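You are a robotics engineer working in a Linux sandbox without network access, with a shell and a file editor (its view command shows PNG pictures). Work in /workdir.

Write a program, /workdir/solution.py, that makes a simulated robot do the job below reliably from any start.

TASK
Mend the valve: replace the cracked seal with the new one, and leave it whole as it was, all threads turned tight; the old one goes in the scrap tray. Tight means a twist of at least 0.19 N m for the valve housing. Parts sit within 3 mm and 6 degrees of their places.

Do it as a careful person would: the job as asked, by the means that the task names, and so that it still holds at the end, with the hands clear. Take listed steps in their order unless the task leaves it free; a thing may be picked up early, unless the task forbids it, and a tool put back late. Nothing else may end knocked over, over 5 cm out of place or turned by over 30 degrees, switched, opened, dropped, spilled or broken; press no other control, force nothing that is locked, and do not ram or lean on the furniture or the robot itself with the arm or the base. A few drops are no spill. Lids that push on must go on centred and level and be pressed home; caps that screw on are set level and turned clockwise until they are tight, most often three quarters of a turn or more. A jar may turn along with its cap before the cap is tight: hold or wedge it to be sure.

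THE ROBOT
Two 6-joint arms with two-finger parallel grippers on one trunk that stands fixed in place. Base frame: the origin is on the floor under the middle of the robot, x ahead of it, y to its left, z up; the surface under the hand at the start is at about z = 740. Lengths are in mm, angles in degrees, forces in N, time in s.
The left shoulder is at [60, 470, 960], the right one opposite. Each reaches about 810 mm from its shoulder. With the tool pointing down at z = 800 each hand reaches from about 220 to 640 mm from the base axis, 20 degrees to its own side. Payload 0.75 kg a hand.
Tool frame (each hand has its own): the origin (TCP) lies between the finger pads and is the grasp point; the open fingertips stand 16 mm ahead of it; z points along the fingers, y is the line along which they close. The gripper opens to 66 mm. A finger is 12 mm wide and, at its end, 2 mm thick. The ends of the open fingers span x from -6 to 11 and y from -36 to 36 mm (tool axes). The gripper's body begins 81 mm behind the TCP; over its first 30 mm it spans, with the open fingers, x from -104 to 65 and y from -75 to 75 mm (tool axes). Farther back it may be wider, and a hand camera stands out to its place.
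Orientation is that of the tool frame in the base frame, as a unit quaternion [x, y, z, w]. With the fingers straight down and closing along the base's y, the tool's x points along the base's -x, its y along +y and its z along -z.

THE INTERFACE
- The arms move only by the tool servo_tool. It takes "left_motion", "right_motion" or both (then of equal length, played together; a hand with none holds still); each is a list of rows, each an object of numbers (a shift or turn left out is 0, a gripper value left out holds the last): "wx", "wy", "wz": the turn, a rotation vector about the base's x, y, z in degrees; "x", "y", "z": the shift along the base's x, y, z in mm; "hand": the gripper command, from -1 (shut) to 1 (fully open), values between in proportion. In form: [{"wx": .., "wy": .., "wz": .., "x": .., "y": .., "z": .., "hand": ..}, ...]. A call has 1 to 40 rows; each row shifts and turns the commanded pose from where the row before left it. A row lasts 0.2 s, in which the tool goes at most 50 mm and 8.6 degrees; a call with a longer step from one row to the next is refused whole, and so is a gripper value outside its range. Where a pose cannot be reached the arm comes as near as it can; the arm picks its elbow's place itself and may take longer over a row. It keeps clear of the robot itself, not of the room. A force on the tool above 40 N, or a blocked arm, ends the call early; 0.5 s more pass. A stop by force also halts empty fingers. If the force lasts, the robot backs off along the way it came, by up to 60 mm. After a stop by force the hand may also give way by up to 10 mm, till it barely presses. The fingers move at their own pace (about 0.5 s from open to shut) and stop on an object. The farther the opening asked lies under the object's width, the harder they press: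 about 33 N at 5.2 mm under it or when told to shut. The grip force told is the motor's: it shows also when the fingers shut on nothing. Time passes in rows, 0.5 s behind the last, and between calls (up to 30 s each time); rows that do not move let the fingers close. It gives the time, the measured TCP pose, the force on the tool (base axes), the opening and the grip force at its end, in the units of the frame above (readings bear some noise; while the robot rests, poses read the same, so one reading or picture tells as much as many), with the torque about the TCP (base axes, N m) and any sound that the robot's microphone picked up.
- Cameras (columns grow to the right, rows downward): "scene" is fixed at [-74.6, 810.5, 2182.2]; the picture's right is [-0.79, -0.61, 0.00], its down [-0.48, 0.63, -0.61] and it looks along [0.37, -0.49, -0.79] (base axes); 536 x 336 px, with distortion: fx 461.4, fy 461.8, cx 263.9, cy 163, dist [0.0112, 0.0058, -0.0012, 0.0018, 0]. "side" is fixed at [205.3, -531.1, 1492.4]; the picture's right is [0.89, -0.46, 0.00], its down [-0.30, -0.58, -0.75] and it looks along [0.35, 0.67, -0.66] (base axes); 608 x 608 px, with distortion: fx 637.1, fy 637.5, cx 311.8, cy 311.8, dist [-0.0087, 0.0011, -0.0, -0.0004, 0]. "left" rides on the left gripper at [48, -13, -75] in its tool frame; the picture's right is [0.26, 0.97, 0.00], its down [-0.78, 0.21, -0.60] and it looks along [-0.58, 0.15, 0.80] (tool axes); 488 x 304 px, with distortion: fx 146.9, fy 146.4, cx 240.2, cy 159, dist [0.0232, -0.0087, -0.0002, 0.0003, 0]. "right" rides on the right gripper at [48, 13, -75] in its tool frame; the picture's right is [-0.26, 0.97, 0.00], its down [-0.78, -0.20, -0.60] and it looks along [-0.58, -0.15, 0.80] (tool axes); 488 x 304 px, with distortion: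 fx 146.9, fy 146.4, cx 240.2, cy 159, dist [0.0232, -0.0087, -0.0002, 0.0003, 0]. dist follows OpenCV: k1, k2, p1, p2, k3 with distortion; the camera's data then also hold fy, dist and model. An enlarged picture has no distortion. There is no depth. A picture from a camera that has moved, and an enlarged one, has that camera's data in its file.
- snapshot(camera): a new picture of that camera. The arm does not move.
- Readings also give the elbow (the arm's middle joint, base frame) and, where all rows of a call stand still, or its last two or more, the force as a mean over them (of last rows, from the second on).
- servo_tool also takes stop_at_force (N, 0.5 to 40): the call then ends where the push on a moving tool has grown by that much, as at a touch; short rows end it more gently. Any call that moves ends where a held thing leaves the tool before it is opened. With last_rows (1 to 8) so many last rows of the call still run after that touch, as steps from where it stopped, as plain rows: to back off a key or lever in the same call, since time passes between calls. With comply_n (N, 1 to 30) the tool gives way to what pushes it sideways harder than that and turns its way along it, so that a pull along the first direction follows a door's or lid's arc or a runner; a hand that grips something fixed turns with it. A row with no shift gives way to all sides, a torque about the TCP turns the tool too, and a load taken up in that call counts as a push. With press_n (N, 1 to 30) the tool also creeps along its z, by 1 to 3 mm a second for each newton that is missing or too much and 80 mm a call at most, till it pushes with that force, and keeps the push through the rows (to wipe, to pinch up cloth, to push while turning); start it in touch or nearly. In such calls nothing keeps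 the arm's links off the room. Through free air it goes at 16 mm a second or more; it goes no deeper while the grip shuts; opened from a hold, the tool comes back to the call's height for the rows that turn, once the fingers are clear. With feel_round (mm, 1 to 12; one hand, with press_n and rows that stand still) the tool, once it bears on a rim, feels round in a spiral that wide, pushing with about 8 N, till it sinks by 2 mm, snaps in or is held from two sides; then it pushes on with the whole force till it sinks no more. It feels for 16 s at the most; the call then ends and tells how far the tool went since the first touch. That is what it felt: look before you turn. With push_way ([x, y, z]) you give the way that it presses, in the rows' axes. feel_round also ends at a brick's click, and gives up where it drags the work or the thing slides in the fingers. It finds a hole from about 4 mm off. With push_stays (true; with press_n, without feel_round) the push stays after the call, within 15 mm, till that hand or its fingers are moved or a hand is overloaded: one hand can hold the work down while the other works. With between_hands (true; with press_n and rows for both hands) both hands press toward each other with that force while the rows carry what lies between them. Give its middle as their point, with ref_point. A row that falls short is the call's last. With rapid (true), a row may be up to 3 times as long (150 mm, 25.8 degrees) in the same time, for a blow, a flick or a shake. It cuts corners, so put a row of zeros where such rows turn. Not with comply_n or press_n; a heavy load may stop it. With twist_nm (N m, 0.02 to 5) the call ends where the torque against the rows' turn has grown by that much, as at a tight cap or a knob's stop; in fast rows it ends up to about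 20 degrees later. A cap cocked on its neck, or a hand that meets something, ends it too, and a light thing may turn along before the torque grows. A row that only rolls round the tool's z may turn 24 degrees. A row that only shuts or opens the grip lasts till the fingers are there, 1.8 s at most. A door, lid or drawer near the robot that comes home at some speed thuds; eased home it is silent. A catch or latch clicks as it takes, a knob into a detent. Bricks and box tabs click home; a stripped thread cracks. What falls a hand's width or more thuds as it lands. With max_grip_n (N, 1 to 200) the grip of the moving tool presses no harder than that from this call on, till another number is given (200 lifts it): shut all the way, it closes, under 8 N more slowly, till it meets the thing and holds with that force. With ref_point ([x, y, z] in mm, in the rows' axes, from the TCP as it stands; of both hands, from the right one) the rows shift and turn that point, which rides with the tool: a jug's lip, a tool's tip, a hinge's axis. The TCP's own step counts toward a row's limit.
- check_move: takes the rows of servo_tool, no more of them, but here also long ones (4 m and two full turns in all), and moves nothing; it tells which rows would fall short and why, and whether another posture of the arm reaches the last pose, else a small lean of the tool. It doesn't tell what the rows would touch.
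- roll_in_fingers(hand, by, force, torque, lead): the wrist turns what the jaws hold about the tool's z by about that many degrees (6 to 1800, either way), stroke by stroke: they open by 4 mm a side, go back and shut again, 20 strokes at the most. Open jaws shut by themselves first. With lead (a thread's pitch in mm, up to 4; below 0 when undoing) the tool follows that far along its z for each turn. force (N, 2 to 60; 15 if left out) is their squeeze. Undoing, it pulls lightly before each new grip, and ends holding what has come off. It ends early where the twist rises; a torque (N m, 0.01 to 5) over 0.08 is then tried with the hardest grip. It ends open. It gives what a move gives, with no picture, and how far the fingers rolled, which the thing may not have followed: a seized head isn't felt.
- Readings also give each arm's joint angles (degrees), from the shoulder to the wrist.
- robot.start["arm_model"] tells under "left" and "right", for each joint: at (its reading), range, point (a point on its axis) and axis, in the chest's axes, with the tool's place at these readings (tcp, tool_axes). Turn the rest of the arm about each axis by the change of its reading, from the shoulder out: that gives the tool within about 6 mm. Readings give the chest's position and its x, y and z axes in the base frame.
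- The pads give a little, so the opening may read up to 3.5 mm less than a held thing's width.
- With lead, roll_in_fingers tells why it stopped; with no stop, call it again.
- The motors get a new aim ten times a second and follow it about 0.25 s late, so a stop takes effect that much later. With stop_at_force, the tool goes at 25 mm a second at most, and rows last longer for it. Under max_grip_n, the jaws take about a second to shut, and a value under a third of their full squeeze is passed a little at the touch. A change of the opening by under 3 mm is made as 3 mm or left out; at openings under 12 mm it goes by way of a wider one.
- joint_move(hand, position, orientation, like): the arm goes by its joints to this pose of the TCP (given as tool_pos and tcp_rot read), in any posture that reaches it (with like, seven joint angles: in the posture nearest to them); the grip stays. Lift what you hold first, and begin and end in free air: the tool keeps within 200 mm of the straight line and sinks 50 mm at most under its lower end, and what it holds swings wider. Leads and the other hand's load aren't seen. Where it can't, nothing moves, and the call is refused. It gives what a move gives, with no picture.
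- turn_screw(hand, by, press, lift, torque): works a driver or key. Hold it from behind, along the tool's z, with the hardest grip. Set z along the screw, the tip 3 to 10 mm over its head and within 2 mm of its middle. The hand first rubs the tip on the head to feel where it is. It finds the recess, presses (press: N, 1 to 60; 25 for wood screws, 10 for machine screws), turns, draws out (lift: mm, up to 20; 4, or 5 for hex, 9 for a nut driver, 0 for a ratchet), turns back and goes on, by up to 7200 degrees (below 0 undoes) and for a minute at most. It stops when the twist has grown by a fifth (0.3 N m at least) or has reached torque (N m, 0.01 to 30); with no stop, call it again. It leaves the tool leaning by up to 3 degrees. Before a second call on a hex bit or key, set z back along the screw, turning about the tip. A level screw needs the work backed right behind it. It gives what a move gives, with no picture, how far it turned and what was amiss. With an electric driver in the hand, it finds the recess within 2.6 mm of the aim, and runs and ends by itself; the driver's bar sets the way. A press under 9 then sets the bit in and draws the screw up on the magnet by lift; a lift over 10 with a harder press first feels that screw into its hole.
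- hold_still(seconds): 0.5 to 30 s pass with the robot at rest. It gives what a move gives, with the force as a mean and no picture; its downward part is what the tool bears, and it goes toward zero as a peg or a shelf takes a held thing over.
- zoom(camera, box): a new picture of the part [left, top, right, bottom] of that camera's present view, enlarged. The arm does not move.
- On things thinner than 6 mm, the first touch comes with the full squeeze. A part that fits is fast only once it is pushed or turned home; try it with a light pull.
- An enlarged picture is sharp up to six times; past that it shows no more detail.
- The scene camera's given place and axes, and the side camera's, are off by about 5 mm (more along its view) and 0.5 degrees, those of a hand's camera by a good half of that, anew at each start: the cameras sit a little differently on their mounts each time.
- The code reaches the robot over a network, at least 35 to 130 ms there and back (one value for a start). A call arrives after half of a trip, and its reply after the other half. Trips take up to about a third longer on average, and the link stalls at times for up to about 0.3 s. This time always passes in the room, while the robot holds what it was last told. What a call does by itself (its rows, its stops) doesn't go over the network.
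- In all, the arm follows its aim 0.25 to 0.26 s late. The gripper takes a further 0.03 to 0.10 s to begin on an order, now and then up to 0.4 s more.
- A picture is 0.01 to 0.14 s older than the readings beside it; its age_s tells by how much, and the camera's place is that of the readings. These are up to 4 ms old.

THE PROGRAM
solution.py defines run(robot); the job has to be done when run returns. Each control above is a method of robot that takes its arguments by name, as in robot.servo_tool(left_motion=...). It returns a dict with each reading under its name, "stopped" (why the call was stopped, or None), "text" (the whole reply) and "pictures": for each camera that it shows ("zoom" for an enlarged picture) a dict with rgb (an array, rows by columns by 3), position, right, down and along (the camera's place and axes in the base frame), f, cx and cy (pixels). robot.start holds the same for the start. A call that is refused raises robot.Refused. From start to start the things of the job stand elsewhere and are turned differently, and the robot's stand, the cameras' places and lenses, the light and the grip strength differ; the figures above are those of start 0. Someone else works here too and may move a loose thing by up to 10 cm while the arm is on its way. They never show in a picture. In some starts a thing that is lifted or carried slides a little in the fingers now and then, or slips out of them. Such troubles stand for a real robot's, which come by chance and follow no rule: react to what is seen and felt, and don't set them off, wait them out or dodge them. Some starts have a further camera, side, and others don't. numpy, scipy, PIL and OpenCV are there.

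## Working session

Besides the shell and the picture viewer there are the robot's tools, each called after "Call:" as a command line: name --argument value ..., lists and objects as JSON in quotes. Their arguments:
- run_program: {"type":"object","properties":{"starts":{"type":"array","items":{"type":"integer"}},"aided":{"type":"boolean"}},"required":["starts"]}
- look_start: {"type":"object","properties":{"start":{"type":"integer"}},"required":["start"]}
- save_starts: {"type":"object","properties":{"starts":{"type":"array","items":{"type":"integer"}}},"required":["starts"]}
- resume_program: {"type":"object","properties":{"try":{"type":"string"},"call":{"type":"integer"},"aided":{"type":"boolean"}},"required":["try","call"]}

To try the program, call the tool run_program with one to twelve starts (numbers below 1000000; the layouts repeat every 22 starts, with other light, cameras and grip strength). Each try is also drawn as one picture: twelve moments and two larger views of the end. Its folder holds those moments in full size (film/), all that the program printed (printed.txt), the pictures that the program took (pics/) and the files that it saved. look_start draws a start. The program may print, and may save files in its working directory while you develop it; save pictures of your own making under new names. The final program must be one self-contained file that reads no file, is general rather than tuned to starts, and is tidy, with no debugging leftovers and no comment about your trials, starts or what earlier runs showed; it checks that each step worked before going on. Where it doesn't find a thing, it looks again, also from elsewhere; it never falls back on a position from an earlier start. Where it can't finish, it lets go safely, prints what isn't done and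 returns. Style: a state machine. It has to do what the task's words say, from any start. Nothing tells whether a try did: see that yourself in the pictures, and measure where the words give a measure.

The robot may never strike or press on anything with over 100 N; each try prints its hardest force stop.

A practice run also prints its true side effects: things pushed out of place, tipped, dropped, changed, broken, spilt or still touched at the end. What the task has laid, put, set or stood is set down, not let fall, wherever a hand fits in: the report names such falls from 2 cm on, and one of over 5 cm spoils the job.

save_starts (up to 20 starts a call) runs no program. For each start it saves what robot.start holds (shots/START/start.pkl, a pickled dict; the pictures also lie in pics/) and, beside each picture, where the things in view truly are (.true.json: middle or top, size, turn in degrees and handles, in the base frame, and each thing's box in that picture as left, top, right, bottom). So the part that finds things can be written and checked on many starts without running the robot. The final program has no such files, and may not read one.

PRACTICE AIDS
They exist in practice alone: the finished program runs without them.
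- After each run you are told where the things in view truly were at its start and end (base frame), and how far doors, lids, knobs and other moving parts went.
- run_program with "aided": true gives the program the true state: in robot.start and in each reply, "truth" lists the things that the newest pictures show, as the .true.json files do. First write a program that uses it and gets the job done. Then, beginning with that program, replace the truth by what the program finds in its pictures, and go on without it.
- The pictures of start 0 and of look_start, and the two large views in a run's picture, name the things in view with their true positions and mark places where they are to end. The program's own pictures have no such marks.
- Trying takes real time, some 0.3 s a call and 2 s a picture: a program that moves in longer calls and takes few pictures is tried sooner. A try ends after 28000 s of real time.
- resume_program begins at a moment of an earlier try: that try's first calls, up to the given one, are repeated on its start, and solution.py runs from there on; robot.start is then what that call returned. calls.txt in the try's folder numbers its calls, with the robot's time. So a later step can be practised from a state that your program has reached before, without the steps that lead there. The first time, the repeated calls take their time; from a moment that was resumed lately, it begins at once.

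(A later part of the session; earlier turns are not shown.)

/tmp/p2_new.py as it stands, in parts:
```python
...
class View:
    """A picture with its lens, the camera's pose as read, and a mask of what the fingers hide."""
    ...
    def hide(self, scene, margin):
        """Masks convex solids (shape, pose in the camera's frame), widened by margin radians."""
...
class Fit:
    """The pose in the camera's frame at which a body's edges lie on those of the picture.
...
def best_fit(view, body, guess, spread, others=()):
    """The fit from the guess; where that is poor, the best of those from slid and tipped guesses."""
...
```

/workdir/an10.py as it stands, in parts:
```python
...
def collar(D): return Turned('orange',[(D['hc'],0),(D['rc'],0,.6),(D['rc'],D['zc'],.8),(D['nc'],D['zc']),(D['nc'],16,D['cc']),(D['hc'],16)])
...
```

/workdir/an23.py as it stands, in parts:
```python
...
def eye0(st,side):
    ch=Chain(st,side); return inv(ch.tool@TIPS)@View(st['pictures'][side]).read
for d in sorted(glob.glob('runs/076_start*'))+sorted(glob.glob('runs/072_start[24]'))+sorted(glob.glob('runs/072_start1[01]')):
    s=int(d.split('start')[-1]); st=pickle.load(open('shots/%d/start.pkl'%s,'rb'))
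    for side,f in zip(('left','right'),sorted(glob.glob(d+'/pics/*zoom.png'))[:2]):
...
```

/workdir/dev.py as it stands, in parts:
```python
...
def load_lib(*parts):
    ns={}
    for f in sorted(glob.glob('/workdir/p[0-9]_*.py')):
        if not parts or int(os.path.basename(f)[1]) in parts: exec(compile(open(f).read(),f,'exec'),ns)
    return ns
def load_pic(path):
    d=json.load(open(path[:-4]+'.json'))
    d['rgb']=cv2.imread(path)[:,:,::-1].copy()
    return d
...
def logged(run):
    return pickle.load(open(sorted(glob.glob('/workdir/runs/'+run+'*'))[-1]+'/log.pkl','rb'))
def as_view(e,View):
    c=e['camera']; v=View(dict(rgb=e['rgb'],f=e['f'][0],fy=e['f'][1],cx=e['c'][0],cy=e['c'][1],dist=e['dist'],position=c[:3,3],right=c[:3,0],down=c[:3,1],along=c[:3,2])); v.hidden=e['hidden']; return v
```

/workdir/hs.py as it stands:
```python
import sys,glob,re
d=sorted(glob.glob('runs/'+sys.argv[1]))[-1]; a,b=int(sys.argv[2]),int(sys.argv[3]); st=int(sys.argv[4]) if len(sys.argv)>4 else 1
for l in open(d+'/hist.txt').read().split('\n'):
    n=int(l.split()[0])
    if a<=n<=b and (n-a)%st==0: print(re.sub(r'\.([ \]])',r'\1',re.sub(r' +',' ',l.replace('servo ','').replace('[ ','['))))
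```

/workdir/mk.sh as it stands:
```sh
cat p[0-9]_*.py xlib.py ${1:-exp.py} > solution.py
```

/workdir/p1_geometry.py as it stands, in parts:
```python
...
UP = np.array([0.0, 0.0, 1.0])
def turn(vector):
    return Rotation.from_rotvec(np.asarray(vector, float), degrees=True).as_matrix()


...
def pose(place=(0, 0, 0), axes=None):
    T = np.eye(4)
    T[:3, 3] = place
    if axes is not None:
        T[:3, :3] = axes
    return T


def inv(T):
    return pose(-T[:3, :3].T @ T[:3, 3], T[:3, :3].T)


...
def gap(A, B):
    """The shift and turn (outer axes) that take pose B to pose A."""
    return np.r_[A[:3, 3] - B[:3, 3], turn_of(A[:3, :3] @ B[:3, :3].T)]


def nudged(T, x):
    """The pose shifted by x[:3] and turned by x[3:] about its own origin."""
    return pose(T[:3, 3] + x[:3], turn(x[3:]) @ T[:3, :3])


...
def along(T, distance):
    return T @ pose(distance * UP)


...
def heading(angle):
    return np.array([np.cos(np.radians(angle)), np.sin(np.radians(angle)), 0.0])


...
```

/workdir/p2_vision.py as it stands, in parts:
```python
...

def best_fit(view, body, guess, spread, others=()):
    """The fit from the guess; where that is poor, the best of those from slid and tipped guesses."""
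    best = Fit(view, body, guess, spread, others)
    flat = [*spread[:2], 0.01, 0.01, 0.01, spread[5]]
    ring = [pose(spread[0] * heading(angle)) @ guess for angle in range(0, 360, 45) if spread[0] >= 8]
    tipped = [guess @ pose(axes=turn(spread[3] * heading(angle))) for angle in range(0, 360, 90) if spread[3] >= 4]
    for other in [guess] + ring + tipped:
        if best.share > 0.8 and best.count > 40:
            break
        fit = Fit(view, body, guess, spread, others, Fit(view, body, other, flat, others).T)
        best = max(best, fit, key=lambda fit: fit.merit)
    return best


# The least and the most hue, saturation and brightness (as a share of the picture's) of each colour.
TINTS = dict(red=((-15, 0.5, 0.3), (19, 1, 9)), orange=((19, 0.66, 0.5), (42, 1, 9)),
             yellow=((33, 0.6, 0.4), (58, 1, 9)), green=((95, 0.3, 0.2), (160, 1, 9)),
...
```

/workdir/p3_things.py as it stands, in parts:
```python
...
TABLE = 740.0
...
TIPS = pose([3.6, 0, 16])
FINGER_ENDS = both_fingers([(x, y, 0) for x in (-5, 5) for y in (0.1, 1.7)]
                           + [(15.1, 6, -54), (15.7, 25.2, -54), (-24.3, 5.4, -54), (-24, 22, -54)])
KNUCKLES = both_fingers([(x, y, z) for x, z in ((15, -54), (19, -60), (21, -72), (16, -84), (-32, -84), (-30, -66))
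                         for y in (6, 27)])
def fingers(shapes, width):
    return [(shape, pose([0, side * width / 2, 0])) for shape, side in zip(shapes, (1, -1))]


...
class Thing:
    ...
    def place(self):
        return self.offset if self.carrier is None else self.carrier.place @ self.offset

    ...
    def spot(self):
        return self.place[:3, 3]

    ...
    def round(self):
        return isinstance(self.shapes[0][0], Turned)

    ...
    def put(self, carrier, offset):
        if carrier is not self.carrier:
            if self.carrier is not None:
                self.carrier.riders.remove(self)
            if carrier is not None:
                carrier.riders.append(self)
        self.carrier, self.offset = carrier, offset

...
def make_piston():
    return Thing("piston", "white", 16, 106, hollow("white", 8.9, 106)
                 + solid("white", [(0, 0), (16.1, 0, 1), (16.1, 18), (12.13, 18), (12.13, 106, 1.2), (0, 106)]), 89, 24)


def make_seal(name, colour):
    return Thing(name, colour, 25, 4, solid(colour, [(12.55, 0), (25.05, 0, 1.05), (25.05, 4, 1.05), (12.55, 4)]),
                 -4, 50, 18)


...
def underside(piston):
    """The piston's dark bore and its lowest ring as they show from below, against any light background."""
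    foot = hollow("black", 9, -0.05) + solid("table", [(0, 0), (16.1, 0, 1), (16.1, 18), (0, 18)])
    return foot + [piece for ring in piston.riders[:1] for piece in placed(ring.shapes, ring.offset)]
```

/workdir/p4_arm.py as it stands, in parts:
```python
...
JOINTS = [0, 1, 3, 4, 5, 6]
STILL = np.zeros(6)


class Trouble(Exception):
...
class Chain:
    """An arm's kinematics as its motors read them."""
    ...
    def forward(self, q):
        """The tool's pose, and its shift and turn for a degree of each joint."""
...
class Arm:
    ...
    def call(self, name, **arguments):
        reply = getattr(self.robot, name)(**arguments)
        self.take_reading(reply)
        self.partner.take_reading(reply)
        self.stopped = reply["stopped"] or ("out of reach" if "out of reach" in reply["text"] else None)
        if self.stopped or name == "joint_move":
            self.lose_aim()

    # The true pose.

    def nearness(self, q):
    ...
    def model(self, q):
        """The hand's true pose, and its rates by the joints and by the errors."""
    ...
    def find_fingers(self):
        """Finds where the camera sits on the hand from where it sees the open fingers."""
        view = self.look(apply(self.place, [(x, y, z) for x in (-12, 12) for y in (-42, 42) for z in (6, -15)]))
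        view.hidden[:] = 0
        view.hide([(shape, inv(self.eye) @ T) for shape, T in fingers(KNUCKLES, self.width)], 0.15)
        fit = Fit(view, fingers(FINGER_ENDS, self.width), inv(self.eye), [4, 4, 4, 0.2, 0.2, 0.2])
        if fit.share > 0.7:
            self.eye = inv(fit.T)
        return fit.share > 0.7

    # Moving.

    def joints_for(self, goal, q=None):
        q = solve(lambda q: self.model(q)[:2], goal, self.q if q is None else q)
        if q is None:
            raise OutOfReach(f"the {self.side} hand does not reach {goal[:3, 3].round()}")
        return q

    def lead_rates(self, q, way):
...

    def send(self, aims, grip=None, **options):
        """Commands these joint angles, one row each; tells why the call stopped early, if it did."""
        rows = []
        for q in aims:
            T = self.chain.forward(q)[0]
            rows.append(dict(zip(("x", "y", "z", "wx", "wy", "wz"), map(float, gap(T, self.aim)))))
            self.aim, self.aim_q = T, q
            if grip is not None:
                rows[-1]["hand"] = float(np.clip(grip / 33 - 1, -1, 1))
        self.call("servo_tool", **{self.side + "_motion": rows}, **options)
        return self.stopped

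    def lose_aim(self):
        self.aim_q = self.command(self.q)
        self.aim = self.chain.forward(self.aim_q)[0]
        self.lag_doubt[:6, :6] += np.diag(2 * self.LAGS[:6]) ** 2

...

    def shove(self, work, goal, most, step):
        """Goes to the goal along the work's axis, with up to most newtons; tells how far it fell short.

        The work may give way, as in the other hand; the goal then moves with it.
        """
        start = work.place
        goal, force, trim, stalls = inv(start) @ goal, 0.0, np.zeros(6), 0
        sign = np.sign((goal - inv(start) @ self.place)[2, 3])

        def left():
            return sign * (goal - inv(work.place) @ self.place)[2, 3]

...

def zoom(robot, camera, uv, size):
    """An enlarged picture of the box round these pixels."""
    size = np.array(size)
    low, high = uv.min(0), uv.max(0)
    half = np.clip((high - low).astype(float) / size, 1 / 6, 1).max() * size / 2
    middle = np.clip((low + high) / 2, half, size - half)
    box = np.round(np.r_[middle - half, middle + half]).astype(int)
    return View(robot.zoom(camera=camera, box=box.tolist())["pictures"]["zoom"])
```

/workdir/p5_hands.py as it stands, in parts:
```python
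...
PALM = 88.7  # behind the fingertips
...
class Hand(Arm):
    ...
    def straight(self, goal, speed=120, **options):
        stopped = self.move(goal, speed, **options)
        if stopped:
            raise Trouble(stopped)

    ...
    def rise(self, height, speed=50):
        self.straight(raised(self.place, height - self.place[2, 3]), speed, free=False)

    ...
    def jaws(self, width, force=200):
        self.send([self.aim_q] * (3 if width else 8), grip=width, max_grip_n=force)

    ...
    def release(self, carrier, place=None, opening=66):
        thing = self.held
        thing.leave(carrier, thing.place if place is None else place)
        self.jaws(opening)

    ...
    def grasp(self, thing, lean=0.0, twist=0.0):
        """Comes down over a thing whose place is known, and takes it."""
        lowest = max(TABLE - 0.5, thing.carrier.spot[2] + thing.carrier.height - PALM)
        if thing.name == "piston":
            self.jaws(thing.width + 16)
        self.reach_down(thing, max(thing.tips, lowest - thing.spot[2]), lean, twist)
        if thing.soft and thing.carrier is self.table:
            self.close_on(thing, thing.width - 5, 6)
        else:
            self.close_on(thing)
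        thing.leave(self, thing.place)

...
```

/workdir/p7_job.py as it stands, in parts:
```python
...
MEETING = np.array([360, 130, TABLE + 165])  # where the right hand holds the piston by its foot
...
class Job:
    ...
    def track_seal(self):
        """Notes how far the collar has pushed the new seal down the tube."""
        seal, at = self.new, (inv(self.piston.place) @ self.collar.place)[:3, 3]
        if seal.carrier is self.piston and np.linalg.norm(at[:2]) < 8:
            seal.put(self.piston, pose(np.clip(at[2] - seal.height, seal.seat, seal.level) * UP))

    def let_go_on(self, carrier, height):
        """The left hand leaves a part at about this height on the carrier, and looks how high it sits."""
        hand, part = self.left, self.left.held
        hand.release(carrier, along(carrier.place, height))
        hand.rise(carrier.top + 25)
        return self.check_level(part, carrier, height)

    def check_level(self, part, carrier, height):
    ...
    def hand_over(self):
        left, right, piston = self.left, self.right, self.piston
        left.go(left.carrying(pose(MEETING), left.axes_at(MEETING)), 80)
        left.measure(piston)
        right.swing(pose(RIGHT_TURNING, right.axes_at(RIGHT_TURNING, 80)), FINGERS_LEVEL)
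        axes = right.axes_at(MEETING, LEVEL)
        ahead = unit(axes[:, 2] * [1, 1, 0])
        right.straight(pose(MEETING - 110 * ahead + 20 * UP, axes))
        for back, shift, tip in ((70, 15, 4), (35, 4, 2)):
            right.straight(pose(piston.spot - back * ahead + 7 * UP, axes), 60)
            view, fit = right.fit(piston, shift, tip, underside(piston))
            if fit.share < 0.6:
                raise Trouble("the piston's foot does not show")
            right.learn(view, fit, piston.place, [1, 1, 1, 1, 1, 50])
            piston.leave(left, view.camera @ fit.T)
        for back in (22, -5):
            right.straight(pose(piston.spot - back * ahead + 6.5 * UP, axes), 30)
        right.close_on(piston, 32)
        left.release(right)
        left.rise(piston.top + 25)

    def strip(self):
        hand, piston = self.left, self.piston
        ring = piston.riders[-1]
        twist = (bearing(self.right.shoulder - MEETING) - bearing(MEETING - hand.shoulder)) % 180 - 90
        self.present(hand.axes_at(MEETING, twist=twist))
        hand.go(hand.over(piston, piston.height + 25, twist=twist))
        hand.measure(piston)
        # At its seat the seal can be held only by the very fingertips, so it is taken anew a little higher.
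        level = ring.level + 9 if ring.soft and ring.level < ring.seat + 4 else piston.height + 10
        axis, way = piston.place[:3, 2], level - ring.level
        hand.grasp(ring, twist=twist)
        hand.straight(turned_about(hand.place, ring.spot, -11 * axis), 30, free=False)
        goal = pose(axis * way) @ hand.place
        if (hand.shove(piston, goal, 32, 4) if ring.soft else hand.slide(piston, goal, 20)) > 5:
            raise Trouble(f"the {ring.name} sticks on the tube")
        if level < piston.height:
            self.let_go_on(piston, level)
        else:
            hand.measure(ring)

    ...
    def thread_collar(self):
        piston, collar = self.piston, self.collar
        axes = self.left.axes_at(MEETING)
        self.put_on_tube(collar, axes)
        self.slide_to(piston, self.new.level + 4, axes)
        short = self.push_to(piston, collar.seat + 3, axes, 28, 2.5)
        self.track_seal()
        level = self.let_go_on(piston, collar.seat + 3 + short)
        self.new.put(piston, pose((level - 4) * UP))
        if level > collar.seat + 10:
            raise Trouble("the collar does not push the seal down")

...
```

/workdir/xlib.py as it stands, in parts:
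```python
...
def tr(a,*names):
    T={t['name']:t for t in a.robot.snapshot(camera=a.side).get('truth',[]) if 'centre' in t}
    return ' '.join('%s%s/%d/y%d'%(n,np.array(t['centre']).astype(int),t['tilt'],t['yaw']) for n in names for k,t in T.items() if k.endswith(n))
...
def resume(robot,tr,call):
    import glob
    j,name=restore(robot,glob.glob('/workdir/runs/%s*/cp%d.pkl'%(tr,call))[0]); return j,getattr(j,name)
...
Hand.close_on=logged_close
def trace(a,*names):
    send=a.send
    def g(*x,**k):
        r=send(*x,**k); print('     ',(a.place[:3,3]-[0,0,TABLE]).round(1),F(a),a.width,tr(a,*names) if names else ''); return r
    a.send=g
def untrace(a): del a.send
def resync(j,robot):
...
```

View /workdir/pics/a.png

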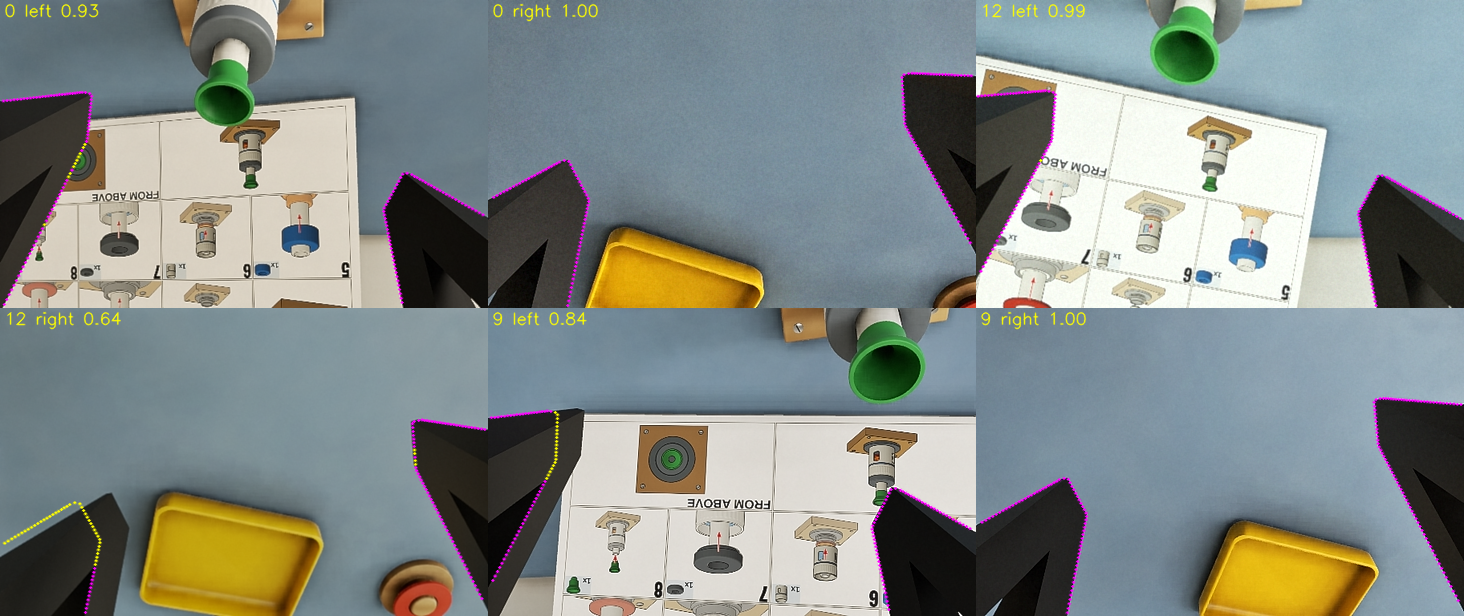

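```bash
cd /workdir && echo s17; python3 hs.py 076_start17 174 187; echo s8; python3 hs.py 076_start8 198 214; grep -A5 'TROUBLE strip' runs/076_start{8,17}/full.txt | grep gauge; echo s1; grep -n 'close cracked' runs/076_start1/full.txt; grep '== ' runs/076_start1/full.txt | sed -n 12,15p;  python3 hs.py 076_start1 176 212 3
```

```text
s17
174 t436.5 [361.8 129.3 215.3] F[2 -1 0] w65.8 | [363.5 114.4 173.8] F[0 -0 2] w30.4
175 t437.9 [361.7 129.3 215.3] F[3 -2 0] w65.8 | [363.5 114.4 173.7] F[-2 -1 2] w30.4
176 t439.4 [362.2 129.6 215.3] F[8 -6 3] w65.8 | [363.4 114.4 173.6] F[-1 -0 1] w30.4
177 t441.6 [361.2 130.2 207.2] F[-3 4 -2] w65.8 | [363.4 114.4 173.5] F[-1 -2 1] w30.4
178 t444.1 [361.3 130.1 207.4] F[-3 4 0] w47.3 | [363.4 114.3 173.5] F[-1 -1 2] w30.4
179 t446.5 [360.5 129.4 207.2] F[0 -1 -1] w47.3 | [363.6 114.3 173.5] F[0 0 2] w30.4
180 t447.6 [359.3 129.8 207.8] F[-2 2 -9] w47.3 | [362.6 115.1 173.6] F[1 2 1] w30.4
181 t448.6 [359.3 129.8 208.2] F[17 -16 -2] w47.3 | [362.5 115.1 174 ] F[0 2 2] w30.4
182 t449.7 [359.2 129.9 208.8] F[11 -11 -8] w47.3 | [362.3 115.1 175 ] F[-0 1 2] w30.4
183 t450.7 [358.9 129.7 211.1] F[12 -13 -10] w47.3 | [362.3 115 176.9] F[1 1 2] w30.4
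184 t451.8 [359.1 129.9 216.1] F[ 2 -0 -18] w47.3 | [362.4 115.1 181.5] F[-1 -2 4] w30.4
185 t452.8 [360.1 129.2 221.6] F[-7 11 -17] w47.3 | [363.3 114.8 184.1] F[-0 -2 6] w30.4
186 t454.5 [361.9 126 233 ] F[5 -7 4] w23.1 | [364 115.1 183.4] F[-0 -3 0] w30.4
187 t456.2 [361.8 126.1 232.9] F[5 -5 3] w31.2 | [364 115.1 183.3] F[-2 -3 2] w30.4
s8
198 t474.9 [364.2 125 216.3] F[-5 6 -15] w48.6 | [335.8 126.9 180.9] F[0 -1 3] w30.0
199 t475.9 [365 124.5 221.6] F[-5 6 -16] w48.6 | [336.6 126.8 185.8] F[-1 -4 6] w30.0
200 t476.9 [365.3 124.4 226.8] F[-11 14 -14] w48.6 | [337.4 126.6 190.9] F[-1 -4 8] w30.0
201 t478.0 [366.4 123.6 235.5] F[-14 18 -18] w48.6 | [338.8 126.3 197.2] F[-1 -6 10] w30.0
202 t479.0 [367.4 122.8 246.2] F[-15 19 -19] w48.3 | [339.6 126.1 199.7] F[-0 -7 11] w30.0
203 t480.1 [367.3 122.4 252.3] F[-15 19 -19] w48.3 | [339.9 126.1 200.7] F[-0 -7 11] w30.0
204 t481.1 [367.4 122.3 256.5] F[-16 18 -19] w48.3 | [339.8 126.2 201.1] F[-1 -5 10] w30.0
205 t482.1 [367.2 122.4 259.1] F[-3 4 -22] w48.3 | [339.5 126.4 201.4] F[-0 -4 10] w30.0
206 t483.1 [366.7 122.9 259.5] F[ 2 -0 -20] w48.3 | [338.9 126.7 201.5] F[-0 -5 10] w30.0
207 t484.1 [366.8 122.8 260 ] F[18 -17 -9] w48.3 | [339.1 126.7 201.7] F[0 -4 10] w30.0
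208 t485.2 [366.9 122.8 260.5] F[17 -16 -11] w48.3 | [339.2 126.7 201.9] F[0 -4 11] w30.0
209 t486.2 [367.2 122.5 261 ] F[ 6 -3 -22] w48.3 | [340 126.6 202.5] F[2 -4 11] w30.0
210 t487.2 [367.9 121.8 263.7] F[14 -12 -18] w48.3 | [340.6 126.2 203.1] F[1 -4 10] w30.0
211 t488.2 [369.7 120.2 272 ] F[ 4 -3 -26] w48.6 | [342.6 125.4 208 ] F[0 -5 14] w30.0
212 t489.2 [369.3 118.9 290 ] F[-14 20 -28] w48.6 | [342.3 125.7 218.8] F[-1 -7 18] w30.0
213 t490.5 [367.3 115.6 321.8] F[7 -8 8] w0.0 | [336.1 128.3 188.9] F[0 0 -1] w30.0
214 t492.0 [366.3 115.2 320.9] F[-2 2 -3] w30.0 | [336.1 128.2 188.9] F[1 0 -0] w30.0
runs/076_start8/full.txt-   gauge cracked seal True 62.5 err [-0.   1.1  0. ] tilt 1.3/13
runs/076_start17/full.txt-   gauge cracked seal True 30.7 err [ 4.2  1.2 -1.2] tilt 3.9/4
s1
55:   close cracked seal at [ 0.4  0.2 -0.8] -> [ 0.2  0.3 -0.8] w 48.6 F [ 4.8 -3.2  1.2] [ 2.5 -0.9 -0.1]
61:   close cracked seal at [ 0.1  0.7 -3.5] -> [ 0.2  0.7 -3.5] w 47.2 F [-3.5  4.1 -2.8] [ 0.7 -1.  -0.7]
== park call 141 t 343.8
== strip call 151 t 371.4
== strip call 177 t 424.4
== pass_old_seal call 214 t 470.5
182 t437.2 [365.2 126.9 205.2] F[1 -1 -1] w47.2 | [352.9 120.6 178 ] F[1 -1 1] w30.6
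185 t441.6 [364.1 126.7 206.8] F[8 -8 -8] w47.2 | [352.4 121.1 179.1] F[-0 -0 1] w30.6
188 t444.5 [364.9 126.2 213.4] F[-1 2 -18] w47.2 | [353.3 120.8 185.5] F[-1 -2 4] w30.6
191 t447.4 [367.7 122.8 247.1] F[-14 18 -21] w47.2 | [356.5 119.9 206.1] F[-2 -6 12] w30.6
194 t450.4 [365.3 123.5 263.1] F[ 4 -4 -18] w47.2 | [354.4 121.4 206.9] F[-1 -4 12] w30.6
197 t453.4 [366.9 122.2 263.6] F[23 -28 -7] w47.2 | [356 120.8 207.3] F[-0 -5 12] w30.6
200 t456.3 [367.1 121.9 265.1] F[10 -11 -24] w47.2 | [356.4 120.3 207.8] F[-1 -3 12] w30.6
203 t459.3 [366.8 120 288.6] F[-8 11 -23] w47.2 | [356.5 120.6 209 ] F[1 -2 11] w30.6
206 t462.4 [360.6 122 306.1] F[ 1 2 -21] w47.2 | [351.5 123.3 209 ] F[-2 -1 12] w30.6
209 t465.3 [359.4 122.3 307.2] F[ 8 -7 -22] w47.2 | [351.2 123.5 208.9] F[-2 -2 11] w30.6
212 t468.3 [359 120.7 327.6] F[ 9 -12 8] w47.2 | [351.5 122.9 189.1] F[1 3 4] w30.6
```

```bash
cd /workdir && python3 hs.py 072_start1 103 106; python3 hs.py 072_start1 129 131; python3 hs.py 076_start17 186 190;  python3 hs.py 076_start3 295 333 4; sed -n 186,187p runs/076_start7/calls.txt | cut -c1-600
```

```text
103 t199.3 [364.6 127.2 249.6] F[1 -2 -0] w57.3 | [351.2 123.3 180.5] F[0 0 1] w30.4
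104 t201.7 [364.6 126.1 249.5] F[4 -4 0] w57.3 | [351.8 122.9 180.5] F[0 -1 0] w30.4
105 t205.8 [363.2 126.4 294.4] F[-7 8 -5] w57.3 | [351.1 123.3 180.5] F[-1 -0 1] w30.4
106 t206.8 [364.6 124.7 294 ] F[-13 15 -9] w57.3 | [351.2 123.2 180.5] F[-1 -0 1] w30.4
129 t266.2 [363.7 127.5 225 ] F[2 0 1] w46.7 | [351.4 123.3 179.7] F[1 -1 0] w30.4
130 t271.6 [362.2 127.3 291.5] F[-11 12 -9] w46.7 | [351.4 123.2 179.7] F[-1 0 1] w30.4
131 t272.5 [362.7 126.6 296.3] F[-14 15 -9] w46.7 | [351.5 123.2 179.7] F[0 -0 2] w30.4
186 t454.5 [361.9 126 233 ] F[5 -7 4] w23.1 | [364 115.1 183.4] F[-0 -3 0] w30.4
187 t456.2 [361.8 126.1 232.9] F[5 -5 3] w31.2 | [364 115.1 183.3] F[-2 -3 2] w30.4
188 t460.3 [361.8 126.2 322.5] F[-6 7 -7] w31.2 | [364 115.2 183.4] F[-0 -2 1] w30.4
189 t462.1 [361.7 126.5 322.8] F[-8 9 -8] w66.0 | [364 115.3 183.4] F[-0 -2 1] w30.4
190 t464.2 [359 127.1 343.2] F[-8 7 -7] w66.0 | [364 115.3 183.4] F[-0 -2 2] w30.4
295 t670.7 [357.5 128.7 281.6] F[3 -4 0] w32.8 | [357.4 124.1 171.3] F[0 1 -1] w30.2
299 t674.9 [356.7 129.5 276.4] F[11 -15 8] w32.8 | [356.7 124.3 167.1] F[0 1 -2] w30.2
303 t679.3 [354.9 132.6 269.6] F[11 -13 15] w32.8 | [354.1 124.6 161.2] F[-1 2 -5] w30.2
307 t683.5 [353 134.2 247.6] F[3 -3 20] w32.8 | [352.4 124.2 150.3] F[-0 2 -11] w30.2
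311 t687.8 [359.3 129.9 230.6] F[-9 12 11] w32.8 | [357.7 120.8 147.9] F[-0 -3 -9] w30.2
315 t692.0 [362.5 127.2 219.8] F[3 -3 21] w32.8 | [359.7 119.3 145.8] F[-1 -3 -10] w30.2
319 t696.3 [359 128.5 215.4] F[11 -10 16] w32.8 | [357 120.3 144.9] F[-1 -4 -9] w30.2
323 t700.6 [359.5 127 196.7] F[2 -1 20] w32.8 | [358.2 119.9 143.8] F[-1 -4 -10] w30.2
327 t704.9 [358.8 126.9 188.3] F[2 -1 18] w32.8 | [357.7 119.7 142.7] F[-0 -3 -10] w30.2
331 t711.7 [357.3 128.3 210.7] F[-2 2 -3] w32.8 | [357.1 121.7 152.2] F[1 1 -7] w30.2
186 463.6 s servo_tool
187 464.6 s servo_tool
```

```bash
cd /workdir && cat > ed.py <<'E'
def sub(s,a,b,n=1):
    assert s.count(a)>=1,a
    return s.replace(a,b) if n==0 else s.replace(a,b,n)
def between(s,a,b,new):
    i=s.index(a); j=s.index(b,i); return s[:i]+new+s[j:]
class F:
    def __init__(s,n):
        import glob; s.p=glob.glob('/workdir/p%d_*.py'%n)[0] if isinstance(n,int) else n; s.s=open(s.p).read()
    def sub(s,*a): s.s=sub(s.s,*a); s.w(); return s
    def between(s,*a): s.s=between(s.s,*a); s.w(); return s
    def w(s): open(s.p,'w').write(s.s)
E
python3 - <<'E'
from ed import *
f=F(4)
f.sub('''        if self.stopped or name == "joint_move":
            self.lose_aim()
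''','''        if self.stopped or name == "joint_move":
            self.lose_aim()
        if reply["stopped"]:
            self.partner.lose_aim()
''')
f.between("    def send(self, aims","    def lose_aim",'''    def rows(self, aims, grip=None):
        """The rows, by their argument's name, that command these joint angles one after another."""
        rows = []
        for q in aims:
            T = self.chain.forward(q)[0]
            rows.append(dict(zip(("x", "y", "z", "wx", "wy", "wz"), map(float, gap(T, self.aim)))))
            self.aim, self.aim_q = T, q
            if grip is not None:
                rows[-1]["hand"] = float(np.clip(grip / 33 - 1, -1, 1))
        return {self.side + "_motion": rows}

    def send(self, aims, grip=None, **options):
        """Commands these joint angles; tells why the call stopped early, if it did."""
        self.call("servo_tool", **self.rows(aims, grip), **options)
        return self.stopped

''')
f.between("        The work may give way, as in the other hand","def zoom(",'''        Where the other hand holds the work it pushes back, and the goal moves with the work.
        """
        holder = self.partner if work.carrier is self.partner else None
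        goal, force, trim, stalls, home = inv(work.place) @ goal, 0.0, np.zeros(6), 0, self.partner.q
        sign = np.sign((goal - inv(work.place) @ self.place)[2, 3])

        def left():
            return sign * (goal - inv(work.place) @ self.place)[2, 3]

        def command(aim, held):
            return self.send(self.ramp(aim), **(holder.rows(holder.ramp(held)) if holder else {}))

        for _ in range(150):
            before = left()
            if before < 0.4 or stalls > 2:
                break
            T, J, _ = self.model(self.q)
            trim = np.clip(0.9 * trim + 0.4 * gap(along(work.place, -sign * before) @ goal, T), -3, 3)
            q = self.joints_for(nudged(along(work.place, -sign * max(before - step, 0)) @ goal, trim))
            give = np.degrees(np.degrees(sign * work.place[:3, 2] @ J[:3]) / 1000 / self.STIFFNESS)
            back = np.clip(self.partner.aim_q + 0.6 * (home - self.partner.q), home - 8, home + 8)
            if command(self.command(q, np.clip((q - self.q) / 0.05, -1, 1)) + force * give, back):
                force, stalls = 0.5 * force, stalls + 1
                continue
            stalls += force >= most and before - left() < 0.3
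            force = np.clip(force + min(step, before) - (before - left()), 0, most)
        short = left()
        command(self.command(self.q), self.partner.command(self.partner.q))
        return short

    def ramp(self, aim):
        return [(self.aim_q + aim) / 2, aim]


''')
f.between("        fit = Fit(view, fingers(FINGER_ENDS","    # Moving.",'''        body, guess = fingers(FINGER_ENDS, self.width), inv(self.eye)
        fit = max((Fit(view, body, pose(shift) @ guess, [4, 4, 4, 0.2, 0.2, 0.2]) for shift in STAR * 5),
                  key=lambda fit: fit.merit)
        if fit.share > 0.88:
            self.eye = inv(fit.T)
        return fit.share > 0.88

''')
f.sub("STILL = np.zeros(6)\n","STILL = np.zeros(6)\nSTAR = np.vstack([np.zeros(3), np.eye(3), -np.eye(3)])\n")
f=F(2)
f.between("def best_fit","# The least and the most hue",'''def best_fit(view, body, guess, spread, others=()):
    """The fit from the guess; where that is poor, the best of those from tipped and shifted guesses."""
    best = Fit(view, body, guess, spread, others)
    flat, near = [*spread[:2], 0.01, 0.01, 0.01, spread[5]], np.r_[np.minimum(spread[:3], 12), spread[3:]]
    tipped = [guess @ pose(axes=turn(spread[3] * heading(angle))) for angle in range(0, 360, 90) if spread[3] >= 4]
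    shifted = [pose(radius * heading(angle)) @ guess for radius in np.arange(spread[0], 6, -14)[::-1]
               for angle in np.linspace(0, 360, max(8, int(radius / 2)), endpoint=False)]
    for i, other in enumerate([guess] + tipped + shifted):
        if best.share > 0.78 and best.count > 40:
            break
        start = Fit(view, body, other, flat if i <= len(tipped) else near, others).T
        best = max(best, Fit(view, body, guess, spread, others, start), key=lambda fit: fit.merit)
    return best


''')
f=F(5)
f.sub('''        lowest = max(TABLE - 0.5, thing.carrier.spot[2] + thing.carrier.height - PALM)
        if thing.name == "piston":
            self.jaws(thing.width + 16)
''','''        lowest = TABLE - 0.5
        if thing.name == "piston":
            self.jaws(thing.width + 16)
        else:
            lowest = max(lowest, thing.carrier.spot[2] + thing.carrier.height - PALM)
''')
f=F(7)
f.sub('''        for back, shift, tip in ((70, 15, 4), (35, 4, 2)):''','''        for back, shift, tip in ((100, 45, 3), (65, 8, 3), (35, 4, 2)):''')
f.sub('''        right.straight(pose(MEETING - 110 * ahead + 20 * UP, axes))
''','')
f.sub("right.straight(pose(piston.spot - back * ahead + 7 * UP, axes), 60)","right.straight(pose(piston.spot - back * ahead + 7 * UP, axes), back)")
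f.sub('''        hand.release(carrier, along(carrier.place, height))
        hand.rise(carrier.top + 25)
        return self.check_level''','''        hand.release(carrier, along(carrier.place, height))
        self.track_seal()
        hand.rise(carrier.top + 25)
        return self.check_level''')
f.sub('''        self.track_seal()
        level = self.let_go_on(piston, collar.seat + 3 + short)''','''        level = self.let_go_on(piston, collar.seat + 2 + short)''')
E
cat > an24.py <<'E'
from dev import *
N=load_lib(1,2,3,4); globals().update({k:v for k,v in N.items() if not k.startswith('__')})
for s,side,k in ((12,'right',1),(9,'left',0),(0,'left',0),(17,'left',0)):
    st=pickle.load(open('shots/%d/start.pkl'%s,'rb')); f=sorted(glob.glob('runs/076_start%d/pics/*zoom.png'%s))[k]
    v=View(load_pic(f)); eye=inv(Chain(st,side).tool@TIPS)@View(st['pictures'][side]).read
    v.hide([(sh,inv(eye)@T) for sh,T in fingers(KNUCKLES,66)],0.15)
    print(s,[(round(float(fit.share),2),gap(inv(fit.T),eye)[:3].round(1).tolist()) for fit in [Fit(v,fingers(FINGER_ENDS,66),pose(sh)@inv(eye),[4,4,4,.2,.2,.2]) for sh in STAR*5]][:7])
L=logged('076_start6'); p=make_piston(); make_seal('s','black').put(p,pose(18*UP))
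for i in (15,18):
    e=L[i]; v=as_view(e,View); t=time.time(); f=best_fit(v,underside(p),inv(v.camera)@e['guess'],[45,45,45,3,3,.01]); print(f.share,f.count,gap(v.camera@f.T,e['guess']),time.time()-t)
E
python3 an24.py; grep -n '' runs/076_start6/full.txt | sed -n 7,12p | cut -c1-140
```

```text
12 [(0.64, [2.6, 1.1, 6.5]), (0.61, [4.5, -3.3, 1.8]), (0.65, [2.6, 1.1, 6.5]), (1.0, [7.3, -0.4, -4.6]), (0.64, [2.6, 1.1, 6.5]), (0.31, [1.0, 1.4, -3.7]), (0.67, [2.6, 1.1, 6.6])]
9 [(0.84, [1.3, 1.6, 5.0]), (1.0, [3.2, -2.7, -2.1]), (1.0, [3.2, -2.7, -2.1]), (1.0, [3.2, -2.7, -2.1]), (0.84, [1.3, 1.6, 5.0]), (0.37, [-0.2, 0.3, -2.3]), (0.84, [1.3, 1.6, 5.0])]
0 [(0.93, [1.8, -2.0, -1.4]), (0.93, [1.8, -2.0, -1.4]), (0.93, [1.8, -2.0, -1.4]), (0.93, [1.8, -2.0, -1.4]), (0.84, [-0.2, 2.0, 5.5]), (0.84, [-0.2, 2.0, 5.5]), (0.93, [1.8, -2.0, -1.4])]
17 [(0.93, [-1.5, -2.9, -3.6]), (0.93, [-1.5, -2.9, -3.6]), (0.93, [-1.5, -2.9, -3.6]), (0.93, [-1.5, -2.9, -3.6]), (0.76, [-3.3, 1.4, 3.5]), (0.76, [-3.3, 1.4, 3.5]), (0.76, [-3.3, 1.3, 3.5])]
0.9333333333333333 126 [ 32.29 -14.48  -0.81  -0.29  -3.65  -0.02] 1.8216702938079834
0.9343065693430657 128 [ 32.12 -14.35  -0.12  -0.34  -3.8    0.01] 1.798774242401123
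7:== find_rest call 15 t 46.1
8:   #5 l stand 0.92 n86 [432.6  77.7 739.1  -0.2  -0.4] err [ 5.5 -0.2 -0.4] tilt 0.4/0
9:   #6 r valve 0.88 n258 [-5.  12.7 13.6  2.   0.4] err [-1.8 10.8 13.5] tilt 2.1/0
10:   #7 r scrap tray 0.97 n96 [ 465.3 -170.4  728.2   -0.6   -1.2] err [ -5.    9.7 -11.3] tilt 1.3/0
11:== pull_funnel call 26 t 74.5
12:   #8 l valve 0.95 n337 [-0.2  0.1  0.3 -0.  -0. ] err [2.6 0.5 0.3] tilt 0.0/0
```

```bash
cd /workdir && python3 - <<'E'
from ed import *
F(4).sub("pose(shift) @ guess, [4, 4, 4, 0.2, 0.2, 0.2]) for shift in STAR * 5),\n                  key","pose(size * way) @ guess, [4, 4, 4, 0.2, 0.2, 0.2])\n                   for size in (4, 9) for way in STAR), key")
F('xlib.py').between("def trace(a,*names):","def untrace",'''def trace(a,*names,every=1):
    send=a.send; p=a.partner
    def g(*x,**k):
        r=send(*x,**k)
        if DEV['n']%every==0: print('>>',DEV['n'],(a.place[:3,3]-[0,0,TABLE]).round().astype(int),F(a).round().astype(int),a.width,'|',(p.place[:3,3]-[0,0,TABLE]).round().astype(int),F(p).round().astype(int),'rel %.1f'%(a.place-p.place)[2,3],tr(a,*names) if names else '')
        return r
    a.send=g
''')
E
cat > exp.py <<'E'
def test(robot):
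    j,state=resume(robot,'076_start7',170); hand=j.left
    sh=hand.shove
    def traced(*a):
        trace(hand,'cracked seal',every=1)
        try: return sh(*a)
        finally: untrace(hand)
    hand.shove=traced
    state()
E
sh mk.sh
```

```text
(no output)
```

Call:
resume_program --try "076_start7" --call 170 --aided true

```text
start 7: the program ran to its end; ended at 492 s after 70 calls; force stops 3, the hardest at 40 N; side effects: fv worn is still touched; fv piston is still touched; picture: runs/077_start7/film.png
truly, at the start (base frame, mm): valve piston middle [570.0, 260.0, 822.0], turned -90.0 degrees; new seal middle [466.0, -18.0, 762.0], turned -128.0 degrees; valve housing middle [570.0, 260.0, 804.0], turned -90.0 degrees; housing lid middle [570.0, 260.0, 845.0], turned -90.0 degrees; overflow funnel middle [570.0, 260.0, 884.0], turned -90.0 degrees; scrap top [570.0, -230.0, 744.0], turned -90.0 degrees; seal stand middle [466.0, -18.0, 753.0], turned -128.0 degrees; scrap tray middle [570.0, -230.0, 752.0], turned -90.0 degrees; leaflet middle [741.0, -8.0, 873.0], turned -91.0 degrees
truly, at the end (base frame, mm): valve piston middle [350.0, 135.0, 979.0], turned -120.0 degrees; new seal middle [466.0, -18.0, 762.0], turned -128.0 degrees; backing collar middle [484.0, 622.0, 748.0], turned -74.0 degrees; valve float middle [342.0, 521.0, 752.0], turned -85.0 degrees; valve housing middle [570.0, 260.0, 804.0], turned -90.0 degrees; housing lid middle [383.0, 630.0, 749.0], turned -65.0 degrees; overflow funnel middle [424.0, 551.0, 759.0], turned -58.0 degrees; cracked seal middle [348.0, 133.0, 1015.0], turned -141.0 degrees; scrap top [570.0, -230.0, 744.0], turned -90.0 degrees; seal stand middle [466.0, -18.0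, 753.0], turned -128.0 degrees; leaflet middle [741.0, -8.0, 873.0], turned -91.0 degrees
/y-141
>> 197 [361 133 229] [ -2   4 -26] 47.2 | [365 139 190] [-2 -5 21] rel 38.9 cracked seal[351 134 975]/14/y-141
>> 199 [360 133 226] [ 12 -14 -16] 47.2 | [365 138 183] [ 0 -3 20] rel 42.7 cracked seal[351 135 971]/14/y-141
>> 201 [360 133 223] [ 14 -18 -12] 47.2 | [365 138 174] [ 4  6 16] rel 48.9 cracked seal[351 135 968]/14/y-141
>> 203 [359 132 215] [ 17 -24 -11] 47.2 | [364 137 165] [ 4  6 13] rel 49.6 cracked seal[350 134 961]/14/y-141
>> 205 [359 132 211] [ 18 -23 -11] 47.2 | [364 136 161] [ 4  7 11] rel 50.0 cracked seal[350 135 957]/15/y-141
>> 207 [359 132 212] [ 17 -21 -10] 47.2 | [364 136 161] [5 8 9] rel 50.1 cracked seal[349 134 958]/15/y-141
>> 209 [359 132 218] [  1  -1 -23] 47.2 | [364 136 167] [4 6 8] rel 50.3 cracked seal[349 134 963]/15/y-141
>> 211 [359 131 229] [-12  15 -23] 47.2 | [365 136 179] [ 1  1 14] rel 50.4 cracked seal[350 133 975]/15/y-141
>> 213 [359 132 242] [-1  0  0] 47.2 | [365 138 190] [ 0  1 -1] rel 51.6 cracked seal[350 134 986]/14/y-141
>> 215 [359 132 249] [-14  19 -19] 47.2 | [365 139 197] [-3 -3 10] rel 51.9 cracked seal[350 134 994]/12/y-141
>> 217 [359 131 256] [ -5  10 -14] 47.2 | [366 139 200] [-2 -6 12] rel 55.4 cracked seal[ 351  133 1001]/13/y-141
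>> 219 [361 131 259] [ -4   9 -25] 47.2 | [367 138 198] [-3 -9 20] rel 61.0 cracked seal[ 351  133 1005]/13/y-141
>> 221 [360 131 261] [  2  -4 -19] 47.2 | [367 138 187] [ 3  4 16] rel 73.9 cracked seal[ 351  132 1006]/13/y-142
>> 223 [360 132 254] [ 14 -18  -8] 47.2 | [366 137 175] [ 2  5 15] rel 78.9 cracked seal[351 134 998]/12/y-142
>> 225 [360 132 244] [ 17 -21  -9] 47.2 | [365 136 164] [ 5  6 12] rel 79.1 cracked seal[350 134 989]/13/y-141
>> 227 [360 133 241] [ 14 -19  -6] 47.2 | [364 136 162] [ 4  7 10] rel 79.5 cracked seal[350 135 986]/14/y-141
>> 229 [359 133 241] [ 14 -19  -8] 47.2 | [364 136 162] [ 7 10  7] rel 79.4 cracked seal[350 135 986]/14/y-141
>> 231 [359 132 247] [ -2   4 -22] 47.2 | [364 136 167] [5 4 9] rel 79.8 cracked seal[350 134 992]/15/y-142
>> 233 [358 131 254] [-10  14 -23] 47.2 | [364 136 174] [ 0 -6 13] rel 80.0 cracked seal[349 133 999]/15/y-141
>> 235 [358 131 266] [-16  22 -28] 47.2 | [364 138 185] [-2 -6 18] rel 80.4 cracked seal[ 348  133 1011]/14/y-141
>> 237 [358 131 270] [ 4 -4  5] 47.2 | [364 138 189] [ 2  3 -2] rel 81.4 cracked seal[ 348  133 1015]/14/y-141
>> 239 [358 131 270] [ 2 -2  3] 47.2 | [364 138 189] [ 2  2 -1] rel 81.3 cracked seal[ 348  133 1015]/14/y-141
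END Trouble('the cracked seal sticks on the tube')
```

```bash
cd /workdir && cat > an25.py <<'E'
import re,glob,numpy as np
for d in sorted(glob.glob('runs/076_start*'))+sorted(glob.glob('runs/072_start*')):
    H=[]
    for l in open(d+'/hist.txt').read().split('\n'):
        v=[float(x) for x in re.findall(r'-?\d+\.?\d*',l.split(' ',3)[3])]
        if len(v)==14: H.append([int(l.split()[0])]+v)
    H=np.array(H); out=[]
    for name,sel in (('pull',(H[:,7]>46.9)&(H[:,7]<49)&(H[:,14]<33)),('push',(H[:,7]>31.5)&(H[:,7]<33.5)&(H[:,14]<33)&(H[:,0]>250))):
        h=H[sel]
        if len(h)<5: continue
        rel=h[:,3]-h[:,10]; mv=np.r_[0,np.diff(rel)]*(1 if name=='pull' else -1); k=(mv>2)&(np.r_[0,np.diff(h[:,0])]==1)&(rel>30)&(rel<100)
        if k.sum(): out.append('%s n%d L%.0f R%.0f w%.1f'%(name,k.sum(),np.median(h[k,6]),np.median(h[k,13]),np.median(h[k,7])))
    print(d[5:],out)
E
python3 an25.py
```

```text
076_start0 ['pull n18 L-14 R2 w47.1', 'push n20 L11 R-4 w32.2']
076_start1 ['pull n9 L-21 R13 w47.2', 'push n18 L12 R-3 w32.8']
076_start12 []
076_start13 ['pull n14 L-14 R4 w47.6', 'push n17 L13 R-5 w32.8']
076_start16 ['pull n16 L-15 R2 w48.7', 'push n12 L16 R-6 w32.2']
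076_start17 ['pull n14 L-17 R7 w48.6', 'push n12 L12 R-4 w32.8']
076_start3 ['pull n16 L-14 R2 w47.0', 'push n14 L18 R-10 w32.8']
076_start5 ['pull n13 L-15 R5 w47.2', 'push n17 L11 R-3 w32.5']
076_start6 []
076_start7 ['pull n5 L-22 R15 w47.2']
076_start8 ['pull n17 L-19 R10 w48.6', 'push n14 L18 R-10 w32.1']
076_start9 []
072_start0 ['pull n17 L-13 R2 w48.7']
072_start1 ['pull n2 L-18 R10 w48.6']
072_start10 ['pull n16 L-14 R5 w48.4', 'push n18 L12 R-3 w32.8']
072_start11 ['pull n14 L-12 R1 w48.6', 'push n15 L12 R-4 w32.7']
072_start16 []
072_start2 ['pull n11 L-20 R10 w47.5', 'push n12 L13 R-7 w32.1']
072_start4 ['pull n15 L-16 R2 w48.7', 'push n20 L16 R-7 w32.7']
072_start5 []
072_start6 []
072_start7 ['pull n19 L-24 R15 w48.8']
072_start8 ['pull n12 L-18 R9 w48.6', 'push n13 L19 R-10 w31.9']
072_start9 []
```

```bash
cd /workdir && python3 - <<'E'
from ed import *
f=F(4)
f.between("    def shove(self, work","def zoom(",'''    def push(self, q, force, way=STILL):
        """Two rows' commands that lead to the posture q and push there with this force (a vector)."""
        aim = self.command(q, way) + np.degrees(np.degrees(force @ self.chain.forward(q)[1][:3]) / 1000 / self.STIFFNESS)
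        return [(self.aim_q + aim) / 2, aim]

    def shove(self, work, goal, most, step):
        """Goes to the goal along the work's axis, with up to most newtons; tells how far it fell short.

        Where the other hand holds the work it pushes back, and the goal moves with the work.
        """
        other, home = self.partner, self.partner.q
        goal, force, trim, stalls = inv(work.place) @ goal, 0.0, np.zeros(6), 0
        sign = np.sign((goal - inv(work.place) @ self.place)[2, 3])

        def left():
            return sign * (goal - inv(work.place) @ self.place)[2, 3]

        def press(q, newtons):
            push = sign * newtons * work.place[:3, 2]
            back = other.rows(other.push(home, -0.7 * push)) if work.carrier is other else {}
            return self.send(self.push(q, push, np.clip((q - self.q) / 0.05, -1, 1)), **back)

        for _ in range(150):
            before = left()
            if before < 0.4 or stalls > 3:
                break
            trim = np.clip(0.9 * trim + 0.4 * gap(along(work.place, -sign * before) @ goal, self.place), -3, 3)
            if press(self.joints_for(nudged(along(work.place, -sign * max(before - step, 0)) @ goal, trim)), force):
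                force, stalls = 0.6 * force, stalls + 1
                continue
            gained = before - left()
            stalls += force >= most and gained < 0.3
            force = np.clip(force + np.clip(min(step, before) - gained, -3, 1 + (most - force) / 3), 0, most)
        short = left()
        press(self.q, 0)
        return short


''')
F(7).sub("hand.shove(piston, goal, 32, 4)","hand.shove(piston, goal, 30, 4)")
E
sed -i 's/every=1)$/every=2)/' exp.py; sh mk.sh
```

```text
(no output)
```

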